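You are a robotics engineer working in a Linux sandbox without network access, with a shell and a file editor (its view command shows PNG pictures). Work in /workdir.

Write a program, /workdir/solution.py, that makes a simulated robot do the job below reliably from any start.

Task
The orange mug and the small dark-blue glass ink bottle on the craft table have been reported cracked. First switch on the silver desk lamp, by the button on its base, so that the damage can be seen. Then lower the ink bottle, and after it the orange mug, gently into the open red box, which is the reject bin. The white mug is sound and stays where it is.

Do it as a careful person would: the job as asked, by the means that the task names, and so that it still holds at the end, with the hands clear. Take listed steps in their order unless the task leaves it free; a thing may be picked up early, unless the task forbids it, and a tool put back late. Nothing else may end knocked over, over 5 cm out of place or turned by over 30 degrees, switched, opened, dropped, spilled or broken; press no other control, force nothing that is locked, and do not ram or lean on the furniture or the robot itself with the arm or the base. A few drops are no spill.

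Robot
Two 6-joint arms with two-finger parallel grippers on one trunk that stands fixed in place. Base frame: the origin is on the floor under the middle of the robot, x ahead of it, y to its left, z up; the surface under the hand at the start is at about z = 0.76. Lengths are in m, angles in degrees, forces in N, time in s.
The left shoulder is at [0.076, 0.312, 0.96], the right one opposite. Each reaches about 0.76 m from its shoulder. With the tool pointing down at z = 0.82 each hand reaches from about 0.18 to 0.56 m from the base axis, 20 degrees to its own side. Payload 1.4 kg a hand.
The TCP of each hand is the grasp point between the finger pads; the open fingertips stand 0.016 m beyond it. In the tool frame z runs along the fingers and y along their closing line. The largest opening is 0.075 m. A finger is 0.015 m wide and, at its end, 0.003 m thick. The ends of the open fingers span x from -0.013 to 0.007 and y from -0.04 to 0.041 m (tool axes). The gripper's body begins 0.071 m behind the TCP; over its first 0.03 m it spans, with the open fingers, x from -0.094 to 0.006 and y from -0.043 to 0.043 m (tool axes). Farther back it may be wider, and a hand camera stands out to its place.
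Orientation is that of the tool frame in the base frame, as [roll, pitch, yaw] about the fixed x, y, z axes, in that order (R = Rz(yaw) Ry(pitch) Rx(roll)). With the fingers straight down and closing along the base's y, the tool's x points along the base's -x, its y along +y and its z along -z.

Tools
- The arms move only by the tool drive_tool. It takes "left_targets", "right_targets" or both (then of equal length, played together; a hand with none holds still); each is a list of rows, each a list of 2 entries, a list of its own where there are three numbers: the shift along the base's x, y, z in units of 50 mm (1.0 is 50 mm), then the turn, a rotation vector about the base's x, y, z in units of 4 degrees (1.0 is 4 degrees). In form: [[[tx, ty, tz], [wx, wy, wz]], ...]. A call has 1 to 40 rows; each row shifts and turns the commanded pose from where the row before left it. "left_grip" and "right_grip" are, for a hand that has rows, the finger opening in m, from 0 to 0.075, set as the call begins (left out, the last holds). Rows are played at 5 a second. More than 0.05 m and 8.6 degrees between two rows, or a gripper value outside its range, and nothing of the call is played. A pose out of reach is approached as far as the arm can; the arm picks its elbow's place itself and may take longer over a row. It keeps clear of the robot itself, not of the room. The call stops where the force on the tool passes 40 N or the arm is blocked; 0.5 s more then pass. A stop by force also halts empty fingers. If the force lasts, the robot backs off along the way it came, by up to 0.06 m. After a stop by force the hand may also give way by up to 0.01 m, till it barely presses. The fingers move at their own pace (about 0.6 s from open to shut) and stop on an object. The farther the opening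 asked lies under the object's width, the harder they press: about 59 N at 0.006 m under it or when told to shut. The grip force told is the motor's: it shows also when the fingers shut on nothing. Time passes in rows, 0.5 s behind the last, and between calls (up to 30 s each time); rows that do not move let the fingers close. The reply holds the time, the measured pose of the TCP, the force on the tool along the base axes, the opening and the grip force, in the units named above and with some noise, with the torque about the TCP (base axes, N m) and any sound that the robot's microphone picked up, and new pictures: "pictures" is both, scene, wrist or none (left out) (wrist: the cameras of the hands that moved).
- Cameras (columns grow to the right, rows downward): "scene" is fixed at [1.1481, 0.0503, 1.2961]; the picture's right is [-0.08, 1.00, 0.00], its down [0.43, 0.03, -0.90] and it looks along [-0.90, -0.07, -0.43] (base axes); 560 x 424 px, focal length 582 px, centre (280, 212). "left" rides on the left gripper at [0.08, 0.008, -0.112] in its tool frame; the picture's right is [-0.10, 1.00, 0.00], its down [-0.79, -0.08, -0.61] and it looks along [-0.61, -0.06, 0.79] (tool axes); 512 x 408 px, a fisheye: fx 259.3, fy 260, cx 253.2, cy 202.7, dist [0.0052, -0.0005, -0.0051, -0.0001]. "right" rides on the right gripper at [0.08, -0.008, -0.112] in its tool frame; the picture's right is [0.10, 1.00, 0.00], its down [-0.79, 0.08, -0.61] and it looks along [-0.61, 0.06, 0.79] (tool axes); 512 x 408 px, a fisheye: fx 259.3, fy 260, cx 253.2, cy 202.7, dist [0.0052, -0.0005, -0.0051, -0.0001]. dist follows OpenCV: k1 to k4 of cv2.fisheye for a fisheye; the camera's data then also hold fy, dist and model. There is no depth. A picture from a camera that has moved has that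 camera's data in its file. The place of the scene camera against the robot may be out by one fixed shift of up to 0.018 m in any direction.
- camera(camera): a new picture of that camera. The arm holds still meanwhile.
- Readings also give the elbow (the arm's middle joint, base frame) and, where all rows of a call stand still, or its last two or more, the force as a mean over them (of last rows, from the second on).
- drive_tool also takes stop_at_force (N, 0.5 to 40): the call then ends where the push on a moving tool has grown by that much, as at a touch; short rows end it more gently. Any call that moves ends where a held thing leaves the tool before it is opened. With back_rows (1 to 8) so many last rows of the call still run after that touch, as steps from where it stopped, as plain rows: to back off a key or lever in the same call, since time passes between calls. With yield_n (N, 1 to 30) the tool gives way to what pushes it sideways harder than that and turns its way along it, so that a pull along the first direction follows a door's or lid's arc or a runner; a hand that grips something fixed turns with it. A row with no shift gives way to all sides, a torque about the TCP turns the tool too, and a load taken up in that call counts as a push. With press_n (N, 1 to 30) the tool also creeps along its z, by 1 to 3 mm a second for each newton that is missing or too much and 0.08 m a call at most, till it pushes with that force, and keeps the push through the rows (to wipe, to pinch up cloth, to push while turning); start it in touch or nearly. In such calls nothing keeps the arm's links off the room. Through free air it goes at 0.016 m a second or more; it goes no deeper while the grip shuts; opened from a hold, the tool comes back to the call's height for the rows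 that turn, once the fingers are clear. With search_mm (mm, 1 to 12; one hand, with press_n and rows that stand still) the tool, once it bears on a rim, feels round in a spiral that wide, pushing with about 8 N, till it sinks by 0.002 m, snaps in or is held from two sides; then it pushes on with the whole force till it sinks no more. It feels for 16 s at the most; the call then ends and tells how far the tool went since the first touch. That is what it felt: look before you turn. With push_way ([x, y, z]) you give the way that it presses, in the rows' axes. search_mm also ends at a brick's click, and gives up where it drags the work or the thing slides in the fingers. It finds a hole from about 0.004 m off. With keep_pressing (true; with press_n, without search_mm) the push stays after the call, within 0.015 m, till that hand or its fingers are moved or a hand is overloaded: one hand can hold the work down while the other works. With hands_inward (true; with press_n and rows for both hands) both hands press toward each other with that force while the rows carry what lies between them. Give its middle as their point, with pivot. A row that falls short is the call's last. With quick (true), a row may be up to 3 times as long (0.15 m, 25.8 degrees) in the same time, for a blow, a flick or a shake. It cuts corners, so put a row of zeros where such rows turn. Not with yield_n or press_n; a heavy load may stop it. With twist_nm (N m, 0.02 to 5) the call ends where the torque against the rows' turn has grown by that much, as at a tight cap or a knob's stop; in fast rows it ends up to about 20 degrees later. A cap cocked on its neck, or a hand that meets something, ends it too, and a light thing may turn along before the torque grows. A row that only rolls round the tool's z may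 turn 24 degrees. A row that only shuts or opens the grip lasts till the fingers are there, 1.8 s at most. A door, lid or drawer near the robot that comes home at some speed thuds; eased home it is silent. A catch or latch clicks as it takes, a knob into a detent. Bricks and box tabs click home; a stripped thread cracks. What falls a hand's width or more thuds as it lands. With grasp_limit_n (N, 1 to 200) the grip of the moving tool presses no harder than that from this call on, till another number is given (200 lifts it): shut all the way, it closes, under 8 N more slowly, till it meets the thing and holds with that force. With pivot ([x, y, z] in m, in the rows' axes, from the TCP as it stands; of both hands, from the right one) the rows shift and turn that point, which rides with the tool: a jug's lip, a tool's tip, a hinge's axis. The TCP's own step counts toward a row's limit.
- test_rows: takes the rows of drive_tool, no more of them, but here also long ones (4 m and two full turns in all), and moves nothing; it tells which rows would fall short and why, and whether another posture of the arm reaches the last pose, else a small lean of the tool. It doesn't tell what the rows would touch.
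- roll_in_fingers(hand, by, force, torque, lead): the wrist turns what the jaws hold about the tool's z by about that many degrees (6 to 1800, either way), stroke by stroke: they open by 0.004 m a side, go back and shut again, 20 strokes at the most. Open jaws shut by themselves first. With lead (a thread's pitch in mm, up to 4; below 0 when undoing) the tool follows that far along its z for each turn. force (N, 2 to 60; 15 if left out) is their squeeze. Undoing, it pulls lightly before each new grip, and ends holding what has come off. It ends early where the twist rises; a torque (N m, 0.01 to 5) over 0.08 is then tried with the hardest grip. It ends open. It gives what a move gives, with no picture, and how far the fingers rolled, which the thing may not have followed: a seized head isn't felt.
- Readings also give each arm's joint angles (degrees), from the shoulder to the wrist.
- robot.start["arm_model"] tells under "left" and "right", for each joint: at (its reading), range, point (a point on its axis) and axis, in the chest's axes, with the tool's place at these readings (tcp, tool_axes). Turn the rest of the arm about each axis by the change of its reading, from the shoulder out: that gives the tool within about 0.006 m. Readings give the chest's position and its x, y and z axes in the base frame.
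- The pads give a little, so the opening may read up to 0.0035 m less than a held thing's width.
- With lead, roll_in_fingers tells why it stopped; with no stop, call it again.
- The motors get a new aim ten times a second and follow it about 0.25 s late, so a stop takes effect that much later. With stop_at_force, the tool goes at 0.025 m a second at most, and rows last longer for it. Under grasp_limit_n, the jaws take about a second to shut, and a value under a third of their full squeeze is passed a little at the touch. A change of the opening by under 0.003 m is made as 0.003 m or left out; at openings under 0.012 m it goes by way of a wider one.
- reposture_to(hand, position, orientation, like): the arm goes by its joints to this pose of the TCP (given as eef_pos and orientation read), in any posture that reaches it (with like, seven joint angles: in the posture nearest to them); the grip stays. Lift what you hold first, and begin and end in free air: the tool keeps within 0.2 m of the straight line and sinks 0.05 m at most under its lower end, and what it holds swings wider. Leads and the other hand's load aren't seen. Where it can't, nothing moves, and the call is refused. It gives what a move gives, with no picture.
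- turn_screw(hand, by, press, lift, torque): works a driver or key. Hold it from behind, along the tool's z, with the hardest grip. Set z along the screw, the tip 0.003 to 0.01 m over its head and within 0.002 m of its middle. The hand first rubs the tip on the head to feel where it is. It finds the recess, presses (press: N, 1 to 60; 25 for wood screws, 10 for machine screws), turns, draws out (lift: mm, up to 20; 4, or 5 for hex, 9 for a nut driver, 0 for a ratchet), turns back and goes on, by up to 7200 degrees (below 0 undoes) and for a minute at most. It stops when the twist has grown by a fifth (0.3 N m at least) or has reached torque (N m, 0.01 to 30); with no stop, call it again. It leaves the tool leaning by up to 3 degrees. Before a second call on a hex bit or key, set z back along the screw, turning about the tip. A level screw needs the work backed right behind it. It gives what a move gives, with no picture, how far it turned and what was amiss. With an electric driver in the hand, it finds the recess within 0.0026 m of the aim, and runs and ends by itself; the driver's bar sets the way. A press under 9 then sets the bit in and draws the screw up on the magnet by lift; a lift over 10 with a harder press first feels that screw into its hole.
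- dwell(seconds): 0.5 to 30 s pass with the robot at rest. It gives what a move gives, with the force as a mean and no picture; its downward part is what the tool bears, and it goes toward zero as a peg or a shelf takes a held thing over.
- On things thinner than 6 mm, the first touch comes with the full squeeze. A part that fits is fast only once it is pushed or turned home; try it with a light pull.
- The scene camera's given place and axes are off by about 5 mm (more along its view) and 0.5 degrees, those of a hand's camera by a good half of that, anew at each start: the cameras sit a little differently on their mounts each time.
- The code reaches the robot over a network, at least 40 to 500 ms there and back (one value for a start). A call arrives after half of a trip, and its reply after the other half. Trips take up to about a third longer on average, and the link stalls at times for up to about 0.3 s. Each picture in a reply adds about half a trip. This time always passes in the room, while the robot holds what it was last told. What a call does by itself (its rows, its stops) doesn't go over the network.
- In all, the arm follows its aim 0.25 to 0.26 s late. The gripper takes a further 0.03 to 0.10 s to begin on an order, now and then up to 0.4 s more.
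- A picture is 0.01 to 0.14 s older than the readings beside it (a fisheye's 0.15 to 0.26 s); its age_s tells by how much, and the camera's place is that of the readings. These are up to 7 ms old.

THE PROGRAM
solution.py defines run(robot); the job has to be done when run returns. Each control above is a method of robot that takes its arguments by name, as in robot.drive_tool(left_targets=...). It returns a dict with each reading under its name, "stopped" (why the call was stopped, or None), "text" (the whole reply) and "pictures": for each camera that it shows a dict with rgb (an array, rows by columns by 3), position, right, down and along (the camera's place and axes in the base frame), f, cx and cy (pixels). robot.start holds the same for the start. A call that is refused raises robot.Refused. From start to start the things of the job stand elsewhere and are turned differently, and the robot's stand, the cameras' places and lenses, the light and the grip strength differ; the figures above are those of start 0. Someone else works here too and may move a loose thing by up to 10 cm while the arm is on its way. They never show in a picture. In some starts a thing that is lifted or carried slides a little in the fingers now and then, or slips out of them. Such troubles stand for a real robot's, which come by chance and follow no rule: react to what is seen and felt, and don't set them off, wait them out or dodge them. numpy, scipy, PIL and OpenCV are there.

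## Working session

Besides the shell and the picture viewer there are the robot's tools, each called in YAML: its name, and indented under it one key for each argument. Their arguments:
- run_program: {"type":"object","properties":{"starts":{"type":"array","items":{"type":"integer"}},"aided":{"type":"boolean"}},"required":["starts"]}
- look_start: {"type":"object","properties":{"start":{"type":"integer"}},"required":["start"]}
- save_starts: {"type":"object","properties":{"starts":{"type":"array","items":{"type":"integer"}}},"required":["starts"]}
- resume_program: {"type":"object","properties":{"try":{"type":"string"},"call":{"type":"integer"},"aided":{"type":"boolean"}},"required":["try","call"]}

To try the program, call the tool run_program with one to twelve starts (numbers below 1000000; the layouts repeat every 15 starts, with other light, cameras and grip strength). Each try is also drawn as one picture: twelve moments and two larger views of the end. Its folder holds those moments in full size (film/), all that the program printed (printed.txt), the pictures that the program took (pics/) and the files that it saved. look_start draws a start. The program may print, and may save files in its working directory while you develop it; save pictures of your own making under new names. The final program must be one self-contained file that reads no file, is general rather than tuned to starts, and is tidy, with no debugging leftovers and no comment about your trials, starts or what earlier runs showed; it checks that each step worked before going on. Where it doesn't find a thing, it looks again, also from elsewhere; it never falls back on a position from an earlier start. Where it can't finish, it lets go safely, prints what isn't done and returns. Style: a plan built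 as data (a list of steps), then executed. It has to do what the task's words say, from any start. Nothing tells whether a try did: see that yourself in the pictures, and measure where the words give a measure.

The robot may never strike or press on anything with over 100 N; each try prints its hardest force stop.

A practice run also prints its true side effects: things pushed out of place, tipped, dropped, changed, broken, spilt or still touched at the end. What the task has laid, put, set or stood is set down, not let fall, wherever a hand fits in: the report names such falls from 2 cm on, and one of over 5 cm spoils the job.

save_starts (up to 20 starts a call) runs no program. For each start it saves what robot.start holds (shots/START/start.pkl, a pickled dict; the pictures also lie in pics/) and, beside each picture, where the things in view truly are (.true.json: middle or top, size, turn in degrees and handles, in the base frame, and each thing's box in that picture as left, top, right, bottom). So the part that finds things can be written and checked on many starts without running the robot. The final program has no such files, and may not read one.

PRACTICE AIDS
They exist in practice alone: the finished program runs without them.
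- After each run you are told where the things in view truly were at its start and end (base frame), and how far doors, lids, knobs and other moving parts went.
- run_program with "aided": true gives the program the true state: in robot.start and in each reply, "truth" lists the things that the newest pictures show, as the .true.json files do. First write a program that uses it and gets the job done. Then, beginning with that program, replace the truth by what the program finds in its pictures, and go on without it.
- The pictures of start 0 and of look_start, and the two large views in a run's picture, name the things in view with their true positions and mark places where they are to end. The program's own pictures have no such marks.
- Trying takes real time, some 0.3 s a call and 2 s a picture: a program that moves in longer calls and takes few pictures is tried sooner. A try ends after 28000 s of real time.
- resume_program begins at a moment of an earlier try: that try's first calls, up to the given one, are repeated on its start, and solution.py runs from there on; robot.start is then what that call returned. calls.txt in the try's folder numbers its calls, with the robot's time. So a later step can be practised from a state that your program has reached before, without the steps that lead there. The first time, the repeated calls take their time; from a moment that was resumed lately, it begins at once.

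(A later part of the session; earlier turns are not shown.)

run_program:
  starts: [300,301,302,303,304,305,306,307]
  aided: true

```text
start 300: the program ran to its end; ended at 260 s after 160 calls; force stops 0; side effects: ink bottle was dropped, not set down; picture: runs/026_start300/film.png
truly, at the start (base frame, m): desk lamp switch middle [0.453, 0.227, 0.782], slid to -0.0 (shut 0.0, open 0.002); blue ink bottle middle [0.42, 0.06, 0.794], turned -90.0 degrees; open gift box middle [0.466, -0.138, 0.8], turned 173.0 degrees; gift mug middle [0.523, 0.052, 0.805], turned -167.0 degrees; lid middle [0.42, 0.06, 0.823], turned -90.0 degrees; desk lamp middle [0.5, 0.299, 0.988], turned 180.0 degrees; transfer mug middle [0.499, -0.34, 0.805], turned 0.0 degrees; glue stick middle [0.66, 0.08, 0.808], turned -90.0 degrees
truly, at the end (base frame, m): desk lamp switch middle [0.453, 0.227, 0.782], slid to -0.0 (shut 0.0, open 0.002); blue ink bottle middle [0.201, -0.005, 0.071], turned 120.0 degrees; open gift box middle [0.466, -0.138, 0.8], turned 173.0 degrees; gift mug middle [0.523, 0.052, 0.805], turned -167.0 degrees; desk lamp middle [0.5, 0.299, 0.988], turned 180.0 degrees; transfer mug middle [0.499, -0.34, 0.805], turned 0.0 degrees; marker pen middle [0.64, -0.04, 0.769], turned -82.0 degrees; roll of washi tape middle [0.65, -0.18, 0.767], turned -90.0 degrees; glue stick middle [0.66, 0.08, 0.808], turned -90.0 degrees; pencil middle [0.685, -0.04, 0.764], turned -95.0 degrees; roll of washi tape middle [0.65, -0.28, 0.767], turned -90.0 degrees; roll of washi tape middle [0.68, -0.23, 0.767], turned -90.0 degrees
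truly, parts that move: desk lamp switch slides from 0 (shut) to 2 (open) mm: -0 at the start, -0 to 1.1 on the way, -0 at the end
Trouble (lower the ink bottle into the red box): the bottle slipped out of the fingers
Trouble (lower the ink bottle into the red box): cannot find the bottle
Trouble (lower the ink bottle into the red box): cannot find the bottle
Trouble (lower the ink bottle into the red box): cannot find the bottle
Trouble (lower the ink bottle into the red box): cannot find the bottle
Trouble (lower the ink bottle into the red box): cannot find the bottle
Trouble (lower the ink bottle into the red box): cannot find the bottle
Not done: lower the ink bottle into the red box; lower the orange mug into the red box; take the right hand clear

start 301: the program ran to its end; ended at 206 s after 129 calls; force stops 0; side effects: ink bottle was dropped, not set down; picture: runs/026_start301/film.png
truly, at the start (base frame, m): desk lamp switch middle [0.403, 0.177, 0.782], slid to -0.0 (shut 0.0, open 0.002); blue ink bottle middle [0.37, 0.01, 0.794], turned -90.0 degrees; open gift box middle [0.432, -0.226, 0.8], turned 176.0 degrees; gift mug middle [0.509, 0.03, 0.805], turned 0.0 degrees; desk lamp middle [0.45, 0.249, 0.988], turned 180.0 degrees; lid middle [0.37, 0.01, 0.823], turned -90.0 degrees; transfer mug middle [0.449, -0.39, 0.805], turned 0.0 degrees; invitation box middle [0.635, 0.2, 0.766], turned -93.0 degrees; marker pen middle [0.59, -0.09, 0.769], turned -82.0 degrees; glue stick middle [0.61, 0.03, 0.808], turned -90.0 degrees
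truly, at the end (base frame, m): desk lamp switch middle [0.403, 0.177, 0.782], slid to -0.0 (shut 0.0, open 0.002); blue ink bottle middle [0.405, -0.257, 0.789], turned -84.0 degrees; open gift box middle [0.432, -0.223, 0.8], turned 176.0 degrees; gift mug middle [0.421, -0.19, 0.809], turned -18.0 degrees; desk lamp middle [0.45, 0.249, 0.988], turned 180.0 degrees; lid middle [0.376, -0.26, 0.789], turned -84.0 degrees; transfer mug middle [0.449, -0.39, 0.805], turned 0.0 degrees
truly, parts that move: desk lamp switch slides from 0 (shut) to 2 (open) mm: -0 at the start, -0 to 1 on the way, -0 at the end
Trouble (lower the ink bottle into the red box): the bottle slipped out of the fingers
Trouble (lower the orange mug into the red box): the mug slipped out of the fingers

start 302: the program ran to its end; ended at 288 s after 130 calls; force stops 0; side effects: none; picture: runs/026_start302/film.png
truly, at the start (base frame, m): desk lamp switch middle [0.353, 0.127, 0.782], slid to -0.0 (shut 0.0, open 0.002); blue ink bottle middle [0.32, -0.04, 0.794], turned -90.0 degrees; open gift box middle [0.314, -0.239, 0.8], turned -53.0 degrees; gift mug middle [0.459, -0.02, 0.805], turned 0.0 degrees; lid middle [0.32, -0.04, 0.823], turned -90.0 degrees; marker pen middle [0.54, -0.14, 0.769], turned -82.0 degrees; transfer mug middle [0.399, -0.44, 0.805], turned 0.0 degrees; desk lamp middle [0.4, 0.199, 0.988], turned 180.0 degrees; glue stick middle [0.56, -0.02, 0.808], turned -90.0 degrees; roll of washi tape middle [0.55, -0.28, 0.767], turned -90.0 degrees; pencil middle [0.585, -0.14, 0.764], turned -95.0 degrees; roll of washi tape middle [0.58, -0.33, 0.767], turned -90.0 degrees; roll of washi tape middle [0.55, -0.38, 0.767], turned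 -90.0 degrees; pulp coaster middle [0.57, 0.5, 0.761], turned -90.0 degrees
truly, at the end (base frame, m): desk lamp switch middle [0.353, 0.127, 0.782], slid to -0.0 (shut 0.0, open 0.002); blue ink bottle middle [0.274, -0.252, 0.798], turned -68.0 degrees; open gift box middle [0.314, -0.239, 0.8], turned -53.0 degrees; gift mug middle [0.345, -0.225, 0.791], turned 126.0 degrees; lid middle [0.274, -0.252, 0.827], turned -68.0 degrees; desk lamp middle [0.4, 0.199, 0.988], turned 180.0 degrees; transfer mug middle [0.399, -0.44, 0.805], turned 0.0 degrees; pulp coaster middle [0.57, 0.5, 0.761], turned -90.0 degrees; invitation box middle [0.6, 0.32, 0.766], turned -91.0 degrees; marker pen middle [0.54, -0.14, 0.769], turned -82.0 degrees; roll of washi tape middle [0.55, -0.28, 0.767], turned -90.0 degrees; glue stick middle [0.56, -0.02, 0.808], turned -90.0 degrees
truly, parts that move: desk lamp switch slides from 0 (shut) to 2 (open) mm: -0 at the start, -0 to 1.2 on the way, -0 at the end
Trouble (lower the ink bottle into the red box): the bottle slid in the fingers
Trouble (lower the orange mug into the red box): the mug slipped out of the fingers

start 303: the program ran to its end; ended at 424 s after 207 calls; force stops 0; side effects: gift box open was pushed out of place; ink bottle was dropped, not set down; picture: runs/026_start303/film.png
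truly, at the start (base frame, m): desk lamp switch middle [0.403, 0.227, 0.782], slid to -0.0 (shut 0.0, open 0.002); blue ink bottle middle [0.37, 0.06, 0.794], turned -90.0 degrees; open gift box middle [0.354, -0.178, 0.8], turned -7.0 degrees; gift mug middle [0.488, 0.023, 0.805], turned 89.0 degrees; lid middle [0.37, 0.06, 0.823], turned -90.0 degrees; desk lamp middle [0.45, 0.299, 0.988], turned 180.0 degrees; transfer mug middle [0.449, -0.34, 0.805], turned 0.0 degrees; marker pen middle [0.59, -0.04, 0.769], turned -82.0 degrees; roll of washi tape middle [0.6, -0.18, 0.767], turned -90.0 degrees
truly, at the end (base frame, m): desk lamp switch middle [0.403, 0.227, 0.782], slid to -0.0 (shut 0.0, open 0.002); blue ink bottle middle [0.354, -0.13, 0.789], turned -86.0 degrees; open gift box middle [0.365, -0.101, 0.8], turned -5.0 degrees; gift mug middle [0.382, 0.072, 0.786], turned 92.0 degrees; lid middle [0.324, -0.132, 0.789], turned -86.0 degrees; desk lamp middle [0.45, 0.299, 0.988], turned 180.0 degrees; glue stick middle [0.61, 0.08, 0.808], turned -90.0 degrees; marker pen middle [0.59, -0.04, 0.769], turned -82.0 degrees; pencil middle [0.635, -0.04, 0.764], turned -95.0 degrees; roll of washi tape middle [0.6, -0.18, 0.767], turned -90.0 degrees; invitation box middle [0.635, 0.25, 0.766], turned -93.0 degrees; transfer mug middle [0.449, -0.34, 0.805], turned 0.0 degrees; roll of washi tape middle [0.63, -0.23, 0.767], turned -90.0 degrees; leather coaster middle [0.75, 0.12, 0.762], turned -90.0 degrees; leather coaster middle [0.755, 0.005, 0.762], turned -90.0 degrees; roll of washi tape middle [0.6, -0.28, 0.767], turned -90.0 degrees
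truly, parts that move: desk lamp switch slides from 0 (shut) to 2 (open) mm: -0 at the start, -0 to 0.9 on the way, -0 at the end
Trouble (lower the ink bottle into the red box): the bottle slipped out of the fingers
Trouble (lower the orange mug into the red box): the mug slipped out of the fingers
Trouble (lower the orange mug into the red box): something is in the way of the mug
Trouble (lower the orange mug into the red box): something is in the way of the right hand
Trouble (lower the orange mug into the red box): the box has moved
Trouble (lower the orange mug into the red box): something is in the way of the mug
Trouble (lower the orange mug into the red box): something is in the way of the right hand
Trouble (lower the orange mug into the red box): something is in the way of the right hand
Not done: lower the orange mug into the red box; take the right hand clear

start 304: the program ran to its end; ended at 272 s after 130 calls; force stops 0; side effects: none; picture: runs/026_start304/film.png
truly, at the start (base frame, m): desk lamp switch middle [0.453, 0.227, 0.782], slid to -0.0 (shut 0.0, open 0.002); blue ink bottle middle [0.42, 0.06, 0.794], turned -90.0 degrees; open gift box middle [0.455, -0.15, 0.8], turned 43.0 degrees; gift mug middle [0.559, 0.08, 0.805], turned 0.0 degrees; lid middle [0.42, 0.06, 0.823], turned -90.0 degrees; desk lamp middle [0.5, 0.299, 0.988], turned 180.0 degrees; transfer mug middle [0.499, -0.34, 0.805], turned 0.0 degrees
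truly, at the end (base frame, m): desk lamp switch middle [0.453, 0.227, 0.782], slid to -0.0 (shut 0.0, open 0.002); blue ink bottle middle [0.46, -0.191, 0.789], turned -52.0 degrees; open gift box middle [0.455, -0.147, 0.8], turned 43.0 degrees; gift mug middle [0.423, -0.131, 0.809], turned 49.0 degrees; desk lamp middle [0.5, 0.299, 0.988], turned 180.0 degrees; lid middle [0.435, -0.207, 0.789], turned -52.0 degrees; transfer mug middle [0.499, -0.34, 0.805], turned 0.0 degrees
truly, parts that move: desk lamp switch slides from 0 (shut) to 2 (open) mm: -0 at the start, -0 to 1.8 on the way, -0 at the end
Trouble (lower the ink bottle into the red box): the bottle slipped out of the fingers
Trouble (lower the orange mug into the red box): the mug slipped out of the fingers

start 305: the program ran to its end; ended at 224 s after 133 calls; force stops 0; side effects: none; picture: runs/026_start305/film.png
truly, at the start (base frame, m): desk lamp switch middle [0.353, 0.127, 0.782], slid to -0.0 (shut 0.0, open 0.002); blue ink bottle middle [0.32, -0.04, 0.794], turned -90.0 degrees; open gift box middle [0.304, -0.175, 0.8], turned 3.0 degrees; gift mug middle [0.459, -0.02, 0.805], turned 0.0 degrees; lid middle [0.32, -0.04, 0.823], turned -90.0 degrees; transfer mug middle [0.399, -0.44, 0.805], turned 0.0 degrees; marker pen middle [0.54, -0.14, 0.769], turned -82.0 degrees; roll of washi tape middle [0.55, -0.28, 0.767], turned -90.0 degrees; desk lamp middle [0.4, 0.199, 0.988], turned 180.0 degrees; glue stick middle [0.56, -0.02, 0.808], turned -90.0 degrees; pencil middle [0.585, -0.14, 0.764], turned -95.0 degrees; roll of washi tape middle [0.55, -0.38, 0.767], turned -90.0 degrees; roll of washi tape middle [0.58, -0.33, 0.767], turned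 -90.0 degrees; pulp coaster middle [0.57, 0.5, 0.761], turned -90.0 degrees
truly, at the end (base frame, m): desk lamp switch middle [0.353, 0.127, 0.782], slid to -0.0 (shut 0.0, open 0.002); blue ink bottle middle [0.265, -0.195, 0.798], turned 173.0 degrees; open gift box middle [0.304, -0.175, 0.8], turned 3.0 degrees; gift mug middle [0.345, -0.159, 0.809], turned -54.0 degrees; lid middle [0.265, -0.195, 0.827], turned 173.0 degrees; desk lamp middle [0.4, 0.199, 0.988], turned 180.0 degrees; transfer mug middle [0.399, -0.44, 0.805], turned 0.0 degrees; pulp coaster middle [0.57, 0.5, 0.761], turned -90.0 degrees; invitation box middle [0.6, 0.32, 0.766], turned -91.0 degrees; marker pen middle [0.54, -0.14, 0.769], turned -82.0 degrees; roll of washi tape middle [0.55, -0.28, 0.767], turned -90.0 degrees; glue stick middle [0.56, -0.02, 0.808], turned -90.0 degrees
truly, parts that move: desk lamp switch slides from 0 (shut) to 2 (open) mm: -0 at the start, -0 to 1.2 on the way, -0 at the end
Trouble (lower the ink bottle into the red box): the bottle slid in the fingers
Trouble (lower the orange mug into the red box): the mug slipped out of the fingers

start 306: the program ran to its end; ended at 414 s after 194 calls; force stops 0; side effects: gift box open was pushed out of place; ink bottle was dropped, not set down; picture: runs/026_start306/film.png
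truly, at the start (base frame, m): desk lamp switch middle [0.453, 0.127, 0.782], slid to -0.0 (shut 0.0, open 0.002); blue ink bottle middle [0.42, -0.04, 0.794], turned -90.0 degrees; open gift box middle [0.482, -0.229, 0.8], turned 112.0 degrees; gift mug middle [0.559, -0.02, 0.805], turned 0.0 degrees; lid middle [0.42, -0.04, 0.823], turned -90.0 degrees; desk lamp middle [0.5, 0.199, 0.988], turned 180.0 degrees; transfer mug middle [0.499, -0.44, 0.805], turned 0.0 degrees
truly, at the end (base frame, m): desk lamp switch middle [0.453, 0.127, 0.782], slid to -0.0 (shut 0.0, open 0.002); blue ink bottle middle [0.488, -0.265, 0.789], turned -83.0 degrees; open gift box middle [0.512, -0.304, 0.8], turned 109.0 degrees; gift mug middle [0.517, -0.339, 0.806], turned -8.0 degrees; lid middle [0.459, -0.269, 0.789], turned -83.0 degrees; desk lamp middle [0.5, 0.199, 0.988], turned 180.0 degrees; transfer mug middle [0.5, -0.445, 0.805], turned 2.0 degrees
truly, parts that move: desk lamp switch slides from 0 (shut) to 2 (open) mm: -0 at the start, -0 to 1.2 on the way, -0 at the end
Trouble (lower the ink bottle into the red box): the bottle slipped out of the fingers
Trouble (lower the orange mug into the red box): the mug slipped out of the fingers
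Trouble (lower the orange mug into the red box): something is in the way of the right hand
Trouble (lower the orange mug into the red box): the mug slid in the fingers
Trouble (lower the orange mug into the red box): the mug slid in the fingers
Trouble (lower the orange mug into the red box): the box has moved
Trouble (lower the orange mug into the red box): something is in the way of the mug

start 307: the program ran to its end; ended at 231 s after 135 calls; force stops 0; side effects: none; picture: runs/026_start307/film.png
truly, at the start (base frame, m): desk lamp switch middle [0.503, 0.177, 0.782], slid to -0.0 (shut 0.0, open 0.002); blue ink bottle middle [0.47, 0.01, 0.794], turned -90.0 degrees; open gift box middle [0.466, -0.188, 0.8], turned -125.0 degrees; gift mug middle [0.609, 0.03, 0.805], turned 0.0 degrees; lid middle [0.47, 0.01, 0.823], turned -90.0 degrees; desk lamp middle [0.55, 0.249, 0.988], turned 180.0 degrees
truly, at the end (base frame, m): desk lamp switch middle [0.503, 0.177, 0.782], slid to -0.0 (shut 0.0, open 0.002); blue ink bottle middle [0.432, -0.214, 0.798], turned -82.0 degrees; open gift box middle [0.466, -0.188, 0.8], turned -125.0 degrees; gift mug middle [0.491, -0.162, 0.791], turned -34.0 degrees; lid middle [0.432, -0.214, 0.827], turned -82.0 degrees; desk lamp middle [0.55, 0.249, 0.988], turned 180.0 degrees; transfer mug middle [0.549, -0.39, 0.805], turned 0.0 degrees
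truly, parts that move: desk lamp switch slides from 0 (shut) to 2 (open) mm: -0 at the start, -0 to 1 on the way, -0 at the end
Trouble (lower the ink bottle into the red box): the bottle slipped out of the fingers
Trouble (lower the orange mug into the red box): the mug slipped out of the fingers
```

```bash
cd /workdir && wc -l src/*.py && cat build.sh && ls runs | tail -30
```

```text
  143 src/a_geometry.py
  216 src/b_view.py
  205 src/c_arm.py
  283 src/d_scene.py
  211 src/e_plan.py
  361 src/f_job.py
   65 src/y_sabotage.py
   71 src/z_debug.py
 1555 total
#!/bin/bash
cd /workdir; cat src/[a-f]_*.py > dev/clean.py
if [ "$1" = final ]; then cp dev/clean.py solution.py
elif [ -n "$1" ]; then (cat dev/clean.py src/z_debug.py; echo "SABOTAGE = '$1'"; cat src/y_sabotage.py) > solution.py
else cat dev/clean.py src/z_debug.py > solution.py; fi
python3 -c "import ast;ast.parse(open('solution.py').read())"; wc -l solution.py
022_start319
022_start320
022_start321
022_start322
023_start203
023_start208
023_start300
023_start311
023_start323
023_start324
023_start325
023_start326
024_start312
024_start315
024_start316
024_start319
024_start320
024_start321
025_start300
025_start301
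025_start302
025_start303
026_start300
026_start301
026_start302
026_start303
026_start304
026_start305
026_start306
026_start307
```

```bash
cd /workdir && cat src/a_geometry.py src/b_view.py
```

```text
"""Switch the desk lamp on, then lower the ink bottle and the orange mug into the red box.

The left hand presses the lamp's button and the right hand carries. Things are found by fitting
their shapes to the hand cameras' pictures; the same fit tells how far each hand truly is from its
readings. Poses are chosen for reach and clearance, and each step is checked before the next.
Lengths are in metres, angles in radians.
"""
from collections import namedtuple
from copy import deepcopy

import cv2
import numpy as np
from scipy.ndimage import gaussian_filter1d, map_coordinates
from scipy.spatial.transform import Rotation

DEG = np.pi / 180
UP = np.array([0.0, 0.0, 1.0])
TABLE = 0.76
OPEN = 0.075

BOX_HALF, BOX_HEIGHT, BOX_WALL = 0.085, 0.08, 0.004
MUG_RADIUS, MUG_HEIGHT = 0.035, 0.09
BOTTLE_RADIUS, BOTTLE_HEIGHT = 0.0255, 0.07
BUTTON = np.array([0.056, 0.0, 0.025])  # middle of its top; the lamp's x points to the button
FINGERTIP = np.array([0.004, 0.0, 0.016])  # the corner that leads when the tool leans


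class Trouble(Exception):
    """A step cannot be carried on as begun."""


# ---------------------------------------------------------------- geometry

class Pose(namedtuple("Pose", "axes origin")):
    """A rigid pose, or an array of them."""

    def __matmul__(self, other):
        return Pose(self.axes @ other.axes, self.point(other.origin))

    def point(self, local):
        return (self.axes @ np.asarray(local, float)[..., None])[..., 0] + self.origin

    def points(self, local):
        return local @ np.swapaxes(self.axes, -1, -2) + self.origin[..., None, :]

    def inverse(self):
        back = np.swapaxes(self.axes, -1, -2)
        return Pose(back, -(back @ self.origin[..., None])[..., 0])

    def shifted(self, shift):
        return Pose(self.axes, self.origin + shift)

    def moved(self, step):
        """Turned about its origin by step[:3] and shifted by step[3:]."""
        return Pose(turn(step[:3]) @ self.axes, self.origin + step[3:])

    def step_to(self, other):
        angle = Rotation.from_matrix(other.axes @ self.axes.T).as_rotvec()
        return np.r_[angle, other.origin - self.origin]

    def pick(self, index):
        return Pose(self.axes[index], self.origin[index])


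def stack(poses):
    return Pose(*map(np.array, zip(*poses)))


def extent(step):
    """The length of a step, with its turn counted a third of a metre out."""
    return max(np.linalg.norm(step[3:]), np.linalg.norm(step[:3]) / 3)


def turn(vector):
    return Rotation.from_rotvec(vector).as_matrix()


def yawed(angle):
    return turn(np.multiply.outer(angle, UP))


def unit(vectors):
    return vectors / (np.linalg.norm(vectors, axis=-1, keepdims=True) + 1e-12)


def wrapped(angle):
    return (angle + np.pi) % (2 * np.pi) - np.pi


def bearing(vector):
    return np.arctan2(vector[..., 1], vector[..., 0])


def tool_axes(heading, lean):
    """Fingers down, leaning toward the heading, with a level closing line."""
    return yawed(heading) @ turn(np.multiply.outer(lean, [0, -1, 0])) @ np.diag([-1.0, 1.0, -1.0])


def grid(*ranges):
    return np.stack(np.meshgrid(*ranges, indexing="ij"), -1).reshape(-1, len(ranges))


def lathe(*rings, sides=32):
    """Points on level circles, each given as (radius, height)."""
    a = np.arange(sides) * 2 * np.pi / sides
    return np.vstack([np.c_[r * np.cos(a), r * np.sin(a), np.full(sides, z)] for r, z in rings])


def rod(start, end, radius):
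    ball = radius * lathe((0.5, -0.87), (0.87, -0.5), (1, 0), (0.87, 0.5), (0.5, 0.87), sides=12)
    return np.vstack([ball + start, ball + end])


def finger(side, gap, levels, across=2):
    """Points round a finger's cross-sections at the given tool z."""
    far = np.interp(levels, [-0.055, -0.04, -0.02, 0.016], [-0.096, -0.064, -0.04, -0.008])
    thick = np.interp(levels, [-0.06, -0.03, 0.0, 0.016], [0.027, 0.015, 0.0055, 0.0023])
    face = gap / 2 + 0.0005
    return np.vstack([grid(np.linspace(x, 0.0068, across), [side * face, side * (face + t)], [z])
                      for x, t, z in zip(far, thick, levels)])


# Each thing is a stack of convex parts, lowest first, with the colour class that marks them.
SHAPES = {
    "box": [("red", grid([-BOX_HALF, BOX_HALF], [-BOX_HALF, BOX_HALF], [0, BOX_HEIGHT]))],
    "mug": [("orange", lathe((0.0305, 0), (0.0333, 0.003), (MUG_RADIUS, 0.089), (0.034, MUG_HEIGHT)))],
    "bottle": [("dark", lathe((0.023, 0), (BOTTLE_RADIUS, 0.002), (BOTTLE_RADIUS, 0.008))),
               (None, lathe((BOTTLE_RADIUS, 0.008), (BOTTLE_RADIUS, 0.04))),
               ("dark", lathe((BOTTLE_RADIUS, 0.04), (BOTTLE_RADIUS, 0.042), (0.0135, 0.055))),
               ("dark", lathe((0.0155, 0.055), (0.0155, BOTTLE_HEIGHT)))],
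    "lamp": [("metal", lathe((0.0775, 0.018), sides=64)),
             ("spot", lathe((0.0075, -0.0065), (0.0075, 0)) + BUTTON),
             (None, lathe((0.017, 0.025), (0.02, 0.07)))],
}
HANDLE = np.array([[0.035, 0, 0.025], [0.0575, 0, 0.025], [0.067, 0, 0.036],
                   [0.067, 0, 0.064], [0.0575, 0, 0.075], [0.035, 0, 0.075]])
COVERS = dict(SHAPES, mug=SHAPES["mug"] + [(None, rod(a, b, 0.0055)) for a, b in zip(HANDLE, HANDLE[1:])])
HEIGHTS = {"box": BOX_HEIGHT, "mug": MUG_HEIGHT, "bottle": BOTTLE_HEIGHT, "lamp": 0.04}

# The pose of a thing that lies on its side, over the spot below its middle; a handle rests on the table.
LYING = {name: Pose(turn([0, 90 * DEG, 0]) @ yawed(65 * DEG), np.array([-HEIGHTS[name] / 2, 0, radius]))
         for name, radius in (("bottle", BOTTLE_RADIUS), ("mug", 0.034))}
STANDING = Pose(np.eye(3), np.zeros(3))


# ---------------------------------------------------------------- one picture

Fit = namedtuple("Fit", "state spread met tried")


def disc(radius):
    return cv2.getStructuringElement(cv2.MORPH_ELLIPSE, (2 * radius + 1, 2 * radius + 1))


def sample(image, pixels):
    return map_coordinates(image, [pixels[..., 1], pixels[..., 0]], order=1)


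def blobs(mask):
    """Middle, area and bounding size of a mask's patches, largest first."""
    _, _, stats, middles = cv2.connectedComponentsWithStats(mask.astype(np.uint8))
    order = np.argsort(-stats[1:, 4]) + 1
    return [(middles[k], stats[k, 4], stats[k, 2:4]) for k in order if stats[k, 4] >= 10]


def camera_pose(picture):
    axes = np.array([picture["right"], picture["down"], picture["along"]], float).T
    return Pose(Rotation.from_matrix(axes).as_matrix(), np.array(picture["position"], float))


class View:
    """A hand camera's picture. All points and poses here are in the camera's frame."""

    def __init__(self, picture, tool, gap):
        self.focal = np.array([picture["f"], picture.get("fy", picture["f"])])
        self.centre = np.array([picture["cx"], picture["cy"]])
        self.bend = np.r_[np.asarray(picture["dist"])[::-1], 1.0]
        self.rgb = np.asarray(picture["rgb"], np.float32)
        self.size = self.rgb.shape[:2]
        self.blind = self.hand_mask(tool, gap)
        self.classify(camera_pose(picture).inverse())

    def project(self, points):
        off = np.hypot(points[..., 0], points[..., 1]) + 1e-9
        angle = np.arctan2(off, points[..., 2])
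        scale = angle * np.polyval(self.bend, np.minimum(angle, 1.5) ** 2) / off
        return self.centre + self.focal * points[..., :2] * scale[..., None]

    def ray(self, pixel):
        flat = (pixel - self.centre) / self.focal
        angle = bent = np.linalg.norm(flat)
        for _ in range(4):
            angle = bent / np.polyval(self.bend, angle ** 2)
        return np.r_[np.sin(angle) * unit(flat), np.cos(angle)]

    def hand_mask(self, tool, gap):
        """The pixels taken up by the hand or lying outside the lens's circle."""
        parts = [(None, finger(side, gap, levels)) for side in (-1, 1)
                 for levels in ([0.016, 0.0], [0.0, -0.03], [-0.03, -0.07])]
        blind = self.cover(parts, tool, 5)
        v, u = np.indices(self.size)
        blind |= v > self.project(tool.point([-0.09, 0, -0.04]))[1]
        blind |= np.hypot(u - self.centre[0], v - self.centre[1]) > 1.05 * self.focal[0]
        blind[:2] = blind[:, :2] = blind[:, -2:] = True
        return blind

    def classify(self, base):
        """Sort the pixels by colour, with the table top as the white."""
        spots = self.project(base.points(grid(np.arange(0.2, 0.7, 0.01), np.arange(-0.5, 0.4, 0.01), [TABLE])))
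        spots = spots[sample((~self.blind).astype(np.float32), spots) > 0.99].astype(int)
        colours = self.rgb[spots[:, 1], spots[:, 0]] if len(spots) > 30 else self.rgb[~self.blind]
        level = colours.min(axis=1)
        colours = colours[level >= 0.6 * np.percentile(level, 90)]
        warmth = colours[:, 0] / (colours[:, 2] + 1)
        white = np.median(colours[warmth <= np.percentile(warmth, 60)], axis=0)
        self.colour = cv2.GaussianBlur(self.rgb, (0, 0), 0.7) / white.astype(np.float32)
        self.grey = self.colour.mean(axis=2)
        log = np.log(self.colour + 0.03)
        redness, yellowness = log[..., 0] - log[..., 1], log[..., 1] - log[..., 2]
        red = (redness > 0.6) & (yellowness < 0.45 * redness) & (yellowness > -0.25)
        orange = (yellowness > 0.55) & (redness > 0.15) & (redness < 1.1 * yellowness) & ~red
        depth, apart = (cv2.distanceTransform(m.astype(np.uint8), cv2.DIST_L2, 3) for m in (orange, ~orange))
        orange |= (yellowness > 0.2) & (redness > 0.13) & ~red & (apart < 4 + 0.5 * depth.max())  # its sheen
        blue = (self.grey < 0.45) & (yellowness < -0.25)
        dark = blue | (self.grey < 0.45) & (np.abs(redness) < 0.35) & (yellowness < 0.3)
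        around = cv2.morphologyEx(self.grey, cv2.MORPH_CLOSE, np.ones((33, 33), np.uint8))
        self.dip = np.where(red | orange, 1, self.grey / (around + 0.001))
        masks = {"red": red, "orange": orange, "dark": dark, "blue": blue, "spot": self.dip < 0.6}
        self.masks = {name: mask.astype(np.float32) for name, mask in masks.items()}

    def outline(self, points):
        """Evenly spaced points along the visible outline of a convex part."""
        ahead = unit(points.mean(axis=0))
        depth = points @ ahead
        if depth.min() < 0.005 or ahead[2] < -0.1:
            return np.zeros((0, 3))
        across = unit(np.cross(ahead, [0.01, 1.0, 0.0]))
        flat = points @ np.c_[across, np.cross(ahead, across)] / depth[:, None]
        corners = cv2.convexHull(flat.astype(np.float32), returnPoints=False)[:, 0]
        ring = points[np.r_[corners, corners[0]]]
        run = np.r_[0, np.cumsum(np.linalg.norm(np.diff(unit(ring), axis=0), axis=1))]
        marks = np.linspace(0, run[-1], max(12, int(run[-1] * self.focal[0] / 2.5)), endpoint=False)
        return np.column_stack([np.interp(marks, run, ring[:, k]) for k in range(3)])

    def paint(self, parts, pose):
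        """A picture of the parts' numbers (from 1), and each part's outline."""
        numbers = np.zeros(self.size, np.uint8)
        outlines = [self.outline(pose.points(points)) for _, points in parts]
        from_below = pose.inverse().origin[2] < 0.02
        for k in range(len(parts))[::-1 if from_below else 1]:
            if len(outlines[k]):
                corners = np.round(self.project(outlines[k]) * 16).astype(np.int32)
                cv2.fillPoly(numbers, [corners], k + 1, shift=4)
        return numbers, outlines

    def framed(self, parts, pose):
        """The share of a shape's points that lie within the picture."""
        pixels = self.project(pose.points(np.vstack([points for _, points in parts])))
        return np.mean(np.all((pixels > 0) & (pixels < self.size[::-1]), axis=1))

    def cover(self, parts, pose, margin=3):
        return cv2.dilate(self.paint(parts, pose)[0], disc(margin)) > 0

    def ring_support(self, rings, hidden):
        """How well the picture's edges run along each closed ring of points (up to 1)."""
        pixels = self.project(rings)
        tangents = unit(np.roll(pixels, -1, -2) - np.roll(pixels, 1, -2))
        down, right = (sample(g, pixels) for g in np.gradient(cv2.GaussianBlur(self.grey, (0, 0), 1.0)))
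        across = np.abs(right * tangents[..., 1] - down * tangents[..., 0])
        along = np.abs(right * tangents[..., 0] + down * tangents[..., 1])
        clear = sample((~hidden).astype(np.float32), pixels)
        support = (np.tanh(across / 0.03) - np.tanh(along / 0.03)) * clear
        return support.sum(axis=-1) / np.maximum(clear.sum(axis=-1), 0.7 * clear.shape[-1])

    def match(self, parts, pose, hidden, reach):
        """Slide a shape over the picture: how well it fits at best (up to 1), the pixel shift
        there, and the share of it that is in sight."""
        colour = next(c for c, _ in parts[::-1] if c)
        numbers = self.paint(parts, pose)[0]
        marked = np.array([False] + [c == colour for c, _ in parts])[numbers]
        area = np.count_nonzero(numbers)
        if area < 20:
            return 0.0, np.zeros(2), 0.0
        near = cv2.dilate(numbers, disc(int(np.clip(0.12 * area ** 0.5, 3, 10))))
        x, y, w, h = cv2.boundingRect(near)
        inner = marked[y:y + h, x:x + w].astype(np.float32)
        outer = (near[y:y + h, x:x + w] > 0) - inner

        def overlap(image, template):
            window = np.pad(image, reach)[y:y + h + 2 * reach, x:x + w + 2 * reach]
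            return cv2.matchTemplate(window, template, cv2.TM_CCORR)

        known = (~hidden).astype(np.float32)
        found = self.masks[colour] * known
        in_sight = overlap(known, inner)
        score = overlap(found, inner) / (np.maximum(in_sight, 0.4 * inner.sum()) + overlap(found, outer) + 1)
        row, column = np.unravel_index(score.argmax(), score.shape)
        return score[row, column], np.array([column, row], float) - reach, in_sight[row, column] / (inner.sum() + 1)

    def edges(self, parts, pose, hidden, reach):
        """Pair outline points (in the thing's frame) with the picture's edges beside them.
        Gives points, edge pixels and edge normals, and how many points were tried."""
        numbers, outlines = self.paint(parts, pose)
        numbers = np.pad(numbers, 1)
        colours = np.array([None] + [c for c, _ in parts])
        offsets = np.arange(-reach - 2.5, reach + 2.6, 0.5)
        pairs, tried = [np.zeros((0, 7))], 0

        def number_at(pixels):
            u, v = np.clip(np.round(pixels).astype(int) + 1, 0, np.array(self.size[::-1]) + 1).T
            return numbers[v, u]

        for k, ((colour, _), ring) in enumerate(zip(parts, outlines)):
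            if colour is None or not len(ring):
                continue
            pixels = self.project(ring)
            normals = unit(np.roll(pixels, -1, 0) - np.roll(pixels, 1, 0))[:, ::-1] * [1, -1]
            normals *= np.sign(np.sum(normals * (pixels - pixels.mean(axis=0))))
            keep = (number_at(pixels - 1.5 * normals) == k + 1) & (colours[number_at(pixels + 2.5 * normals)] != colour)
            lines = pixels[:, None] + offsets[:, None] * normals[:, None]
            clear = sample((~hidden).astype(np.float32), lines) > 0.99
            keep &= clear[:, len(offsets) // 2]
            tried += np.count_nonzero(keep)
            profile = np.stack([sample(self.colour[..., c], lines) for c in range(3)], -1)
            slope = np.linalg.norm(profile[:, 6:-4] - profile[:, 4:-6], axis=-1)
            worth = slope * (clear[:, :-10] & clear[:, 10:]) * np.exp(-0.5 * (offsets[5:-5] / reach) ** 2)
            if colour in self.masks:
                inside = sample(self.masks[colour], lines)
                grey = profile.mean(axis=-1)
                brighter = (grey[:, 10:] > 1.4 * grey[:, :-10] + 0.04) & (colour in ("dark", "spot"))
                worth *= inside[:, 1:-9] * np.maximum(1 - inside[:, 10:], brighter)
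            worth[:, 1:-1] *= (slope[:, 1:-1] >= slope[:, :-2]) & (slope[:, 1:-1] >= slope[:, 2:])
            best = worth[:, 1:-1].argmax(axis=1) + 1
            rows = np.arange(len(ring))
            before, peak, after = (slope[rows, best + d] for d in (-1, 0, 1))
            along = offsets[5:-5][best] + 0.25 * (after - before) / np.maximum(2 * peak - before - after, 1e-6)
            keep &= worth[rows, best] > 0.025
            pairs.append(np.c_[pose.inverse().points(ring), pixels + along[:, None] * normals, normals][keep])
        pairs = np.vstack(pairs)
        return pairs[:, :3], pairs[:, 3:5], pairs[:, 5:], tried

    def fit(self, prior, spread, pose_of, parts, hidden, reaches, guess=None):
        """Refine a state and its covariance so that a shape, placed by pose_of(state), lies on the
        picture's edges. Also gives the share of its outline that was met and how many points were tried."""
        state, information = prior if guess is None else guess, np.linalg.inv(spread)
        for reach in reaches:
            points, pixels, normals, tried = self.edges(parts, pose_of(state), hidden, reach)

            def misses(x):
                return np.sum((self.project(pose_of(x).points(points)) - pixels) * normals, axis=1)

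            for _ in range(2):
                miss = misses(state)
                slopes = np.column_stack([(misses(state + 1e-5 * e) - miss) / 1e-5 for e in np.eye(len(state))])
                weights = 30 / max(len(points), 30) / (1 + (3 * miss / reach) ** 2)
                normal = information + slopes.T @ (weights[:, None] * slopes)
                state = state - np.linalg.solve(normal, slopes.T @ (weights * miss) + information @ (state - prior))
        met = np.count_nonzero(np.abs(misses(state)) < 2.6)
        return Fit(state, np.linalg.inv(normal), met / max(tried, 10), tried)
```

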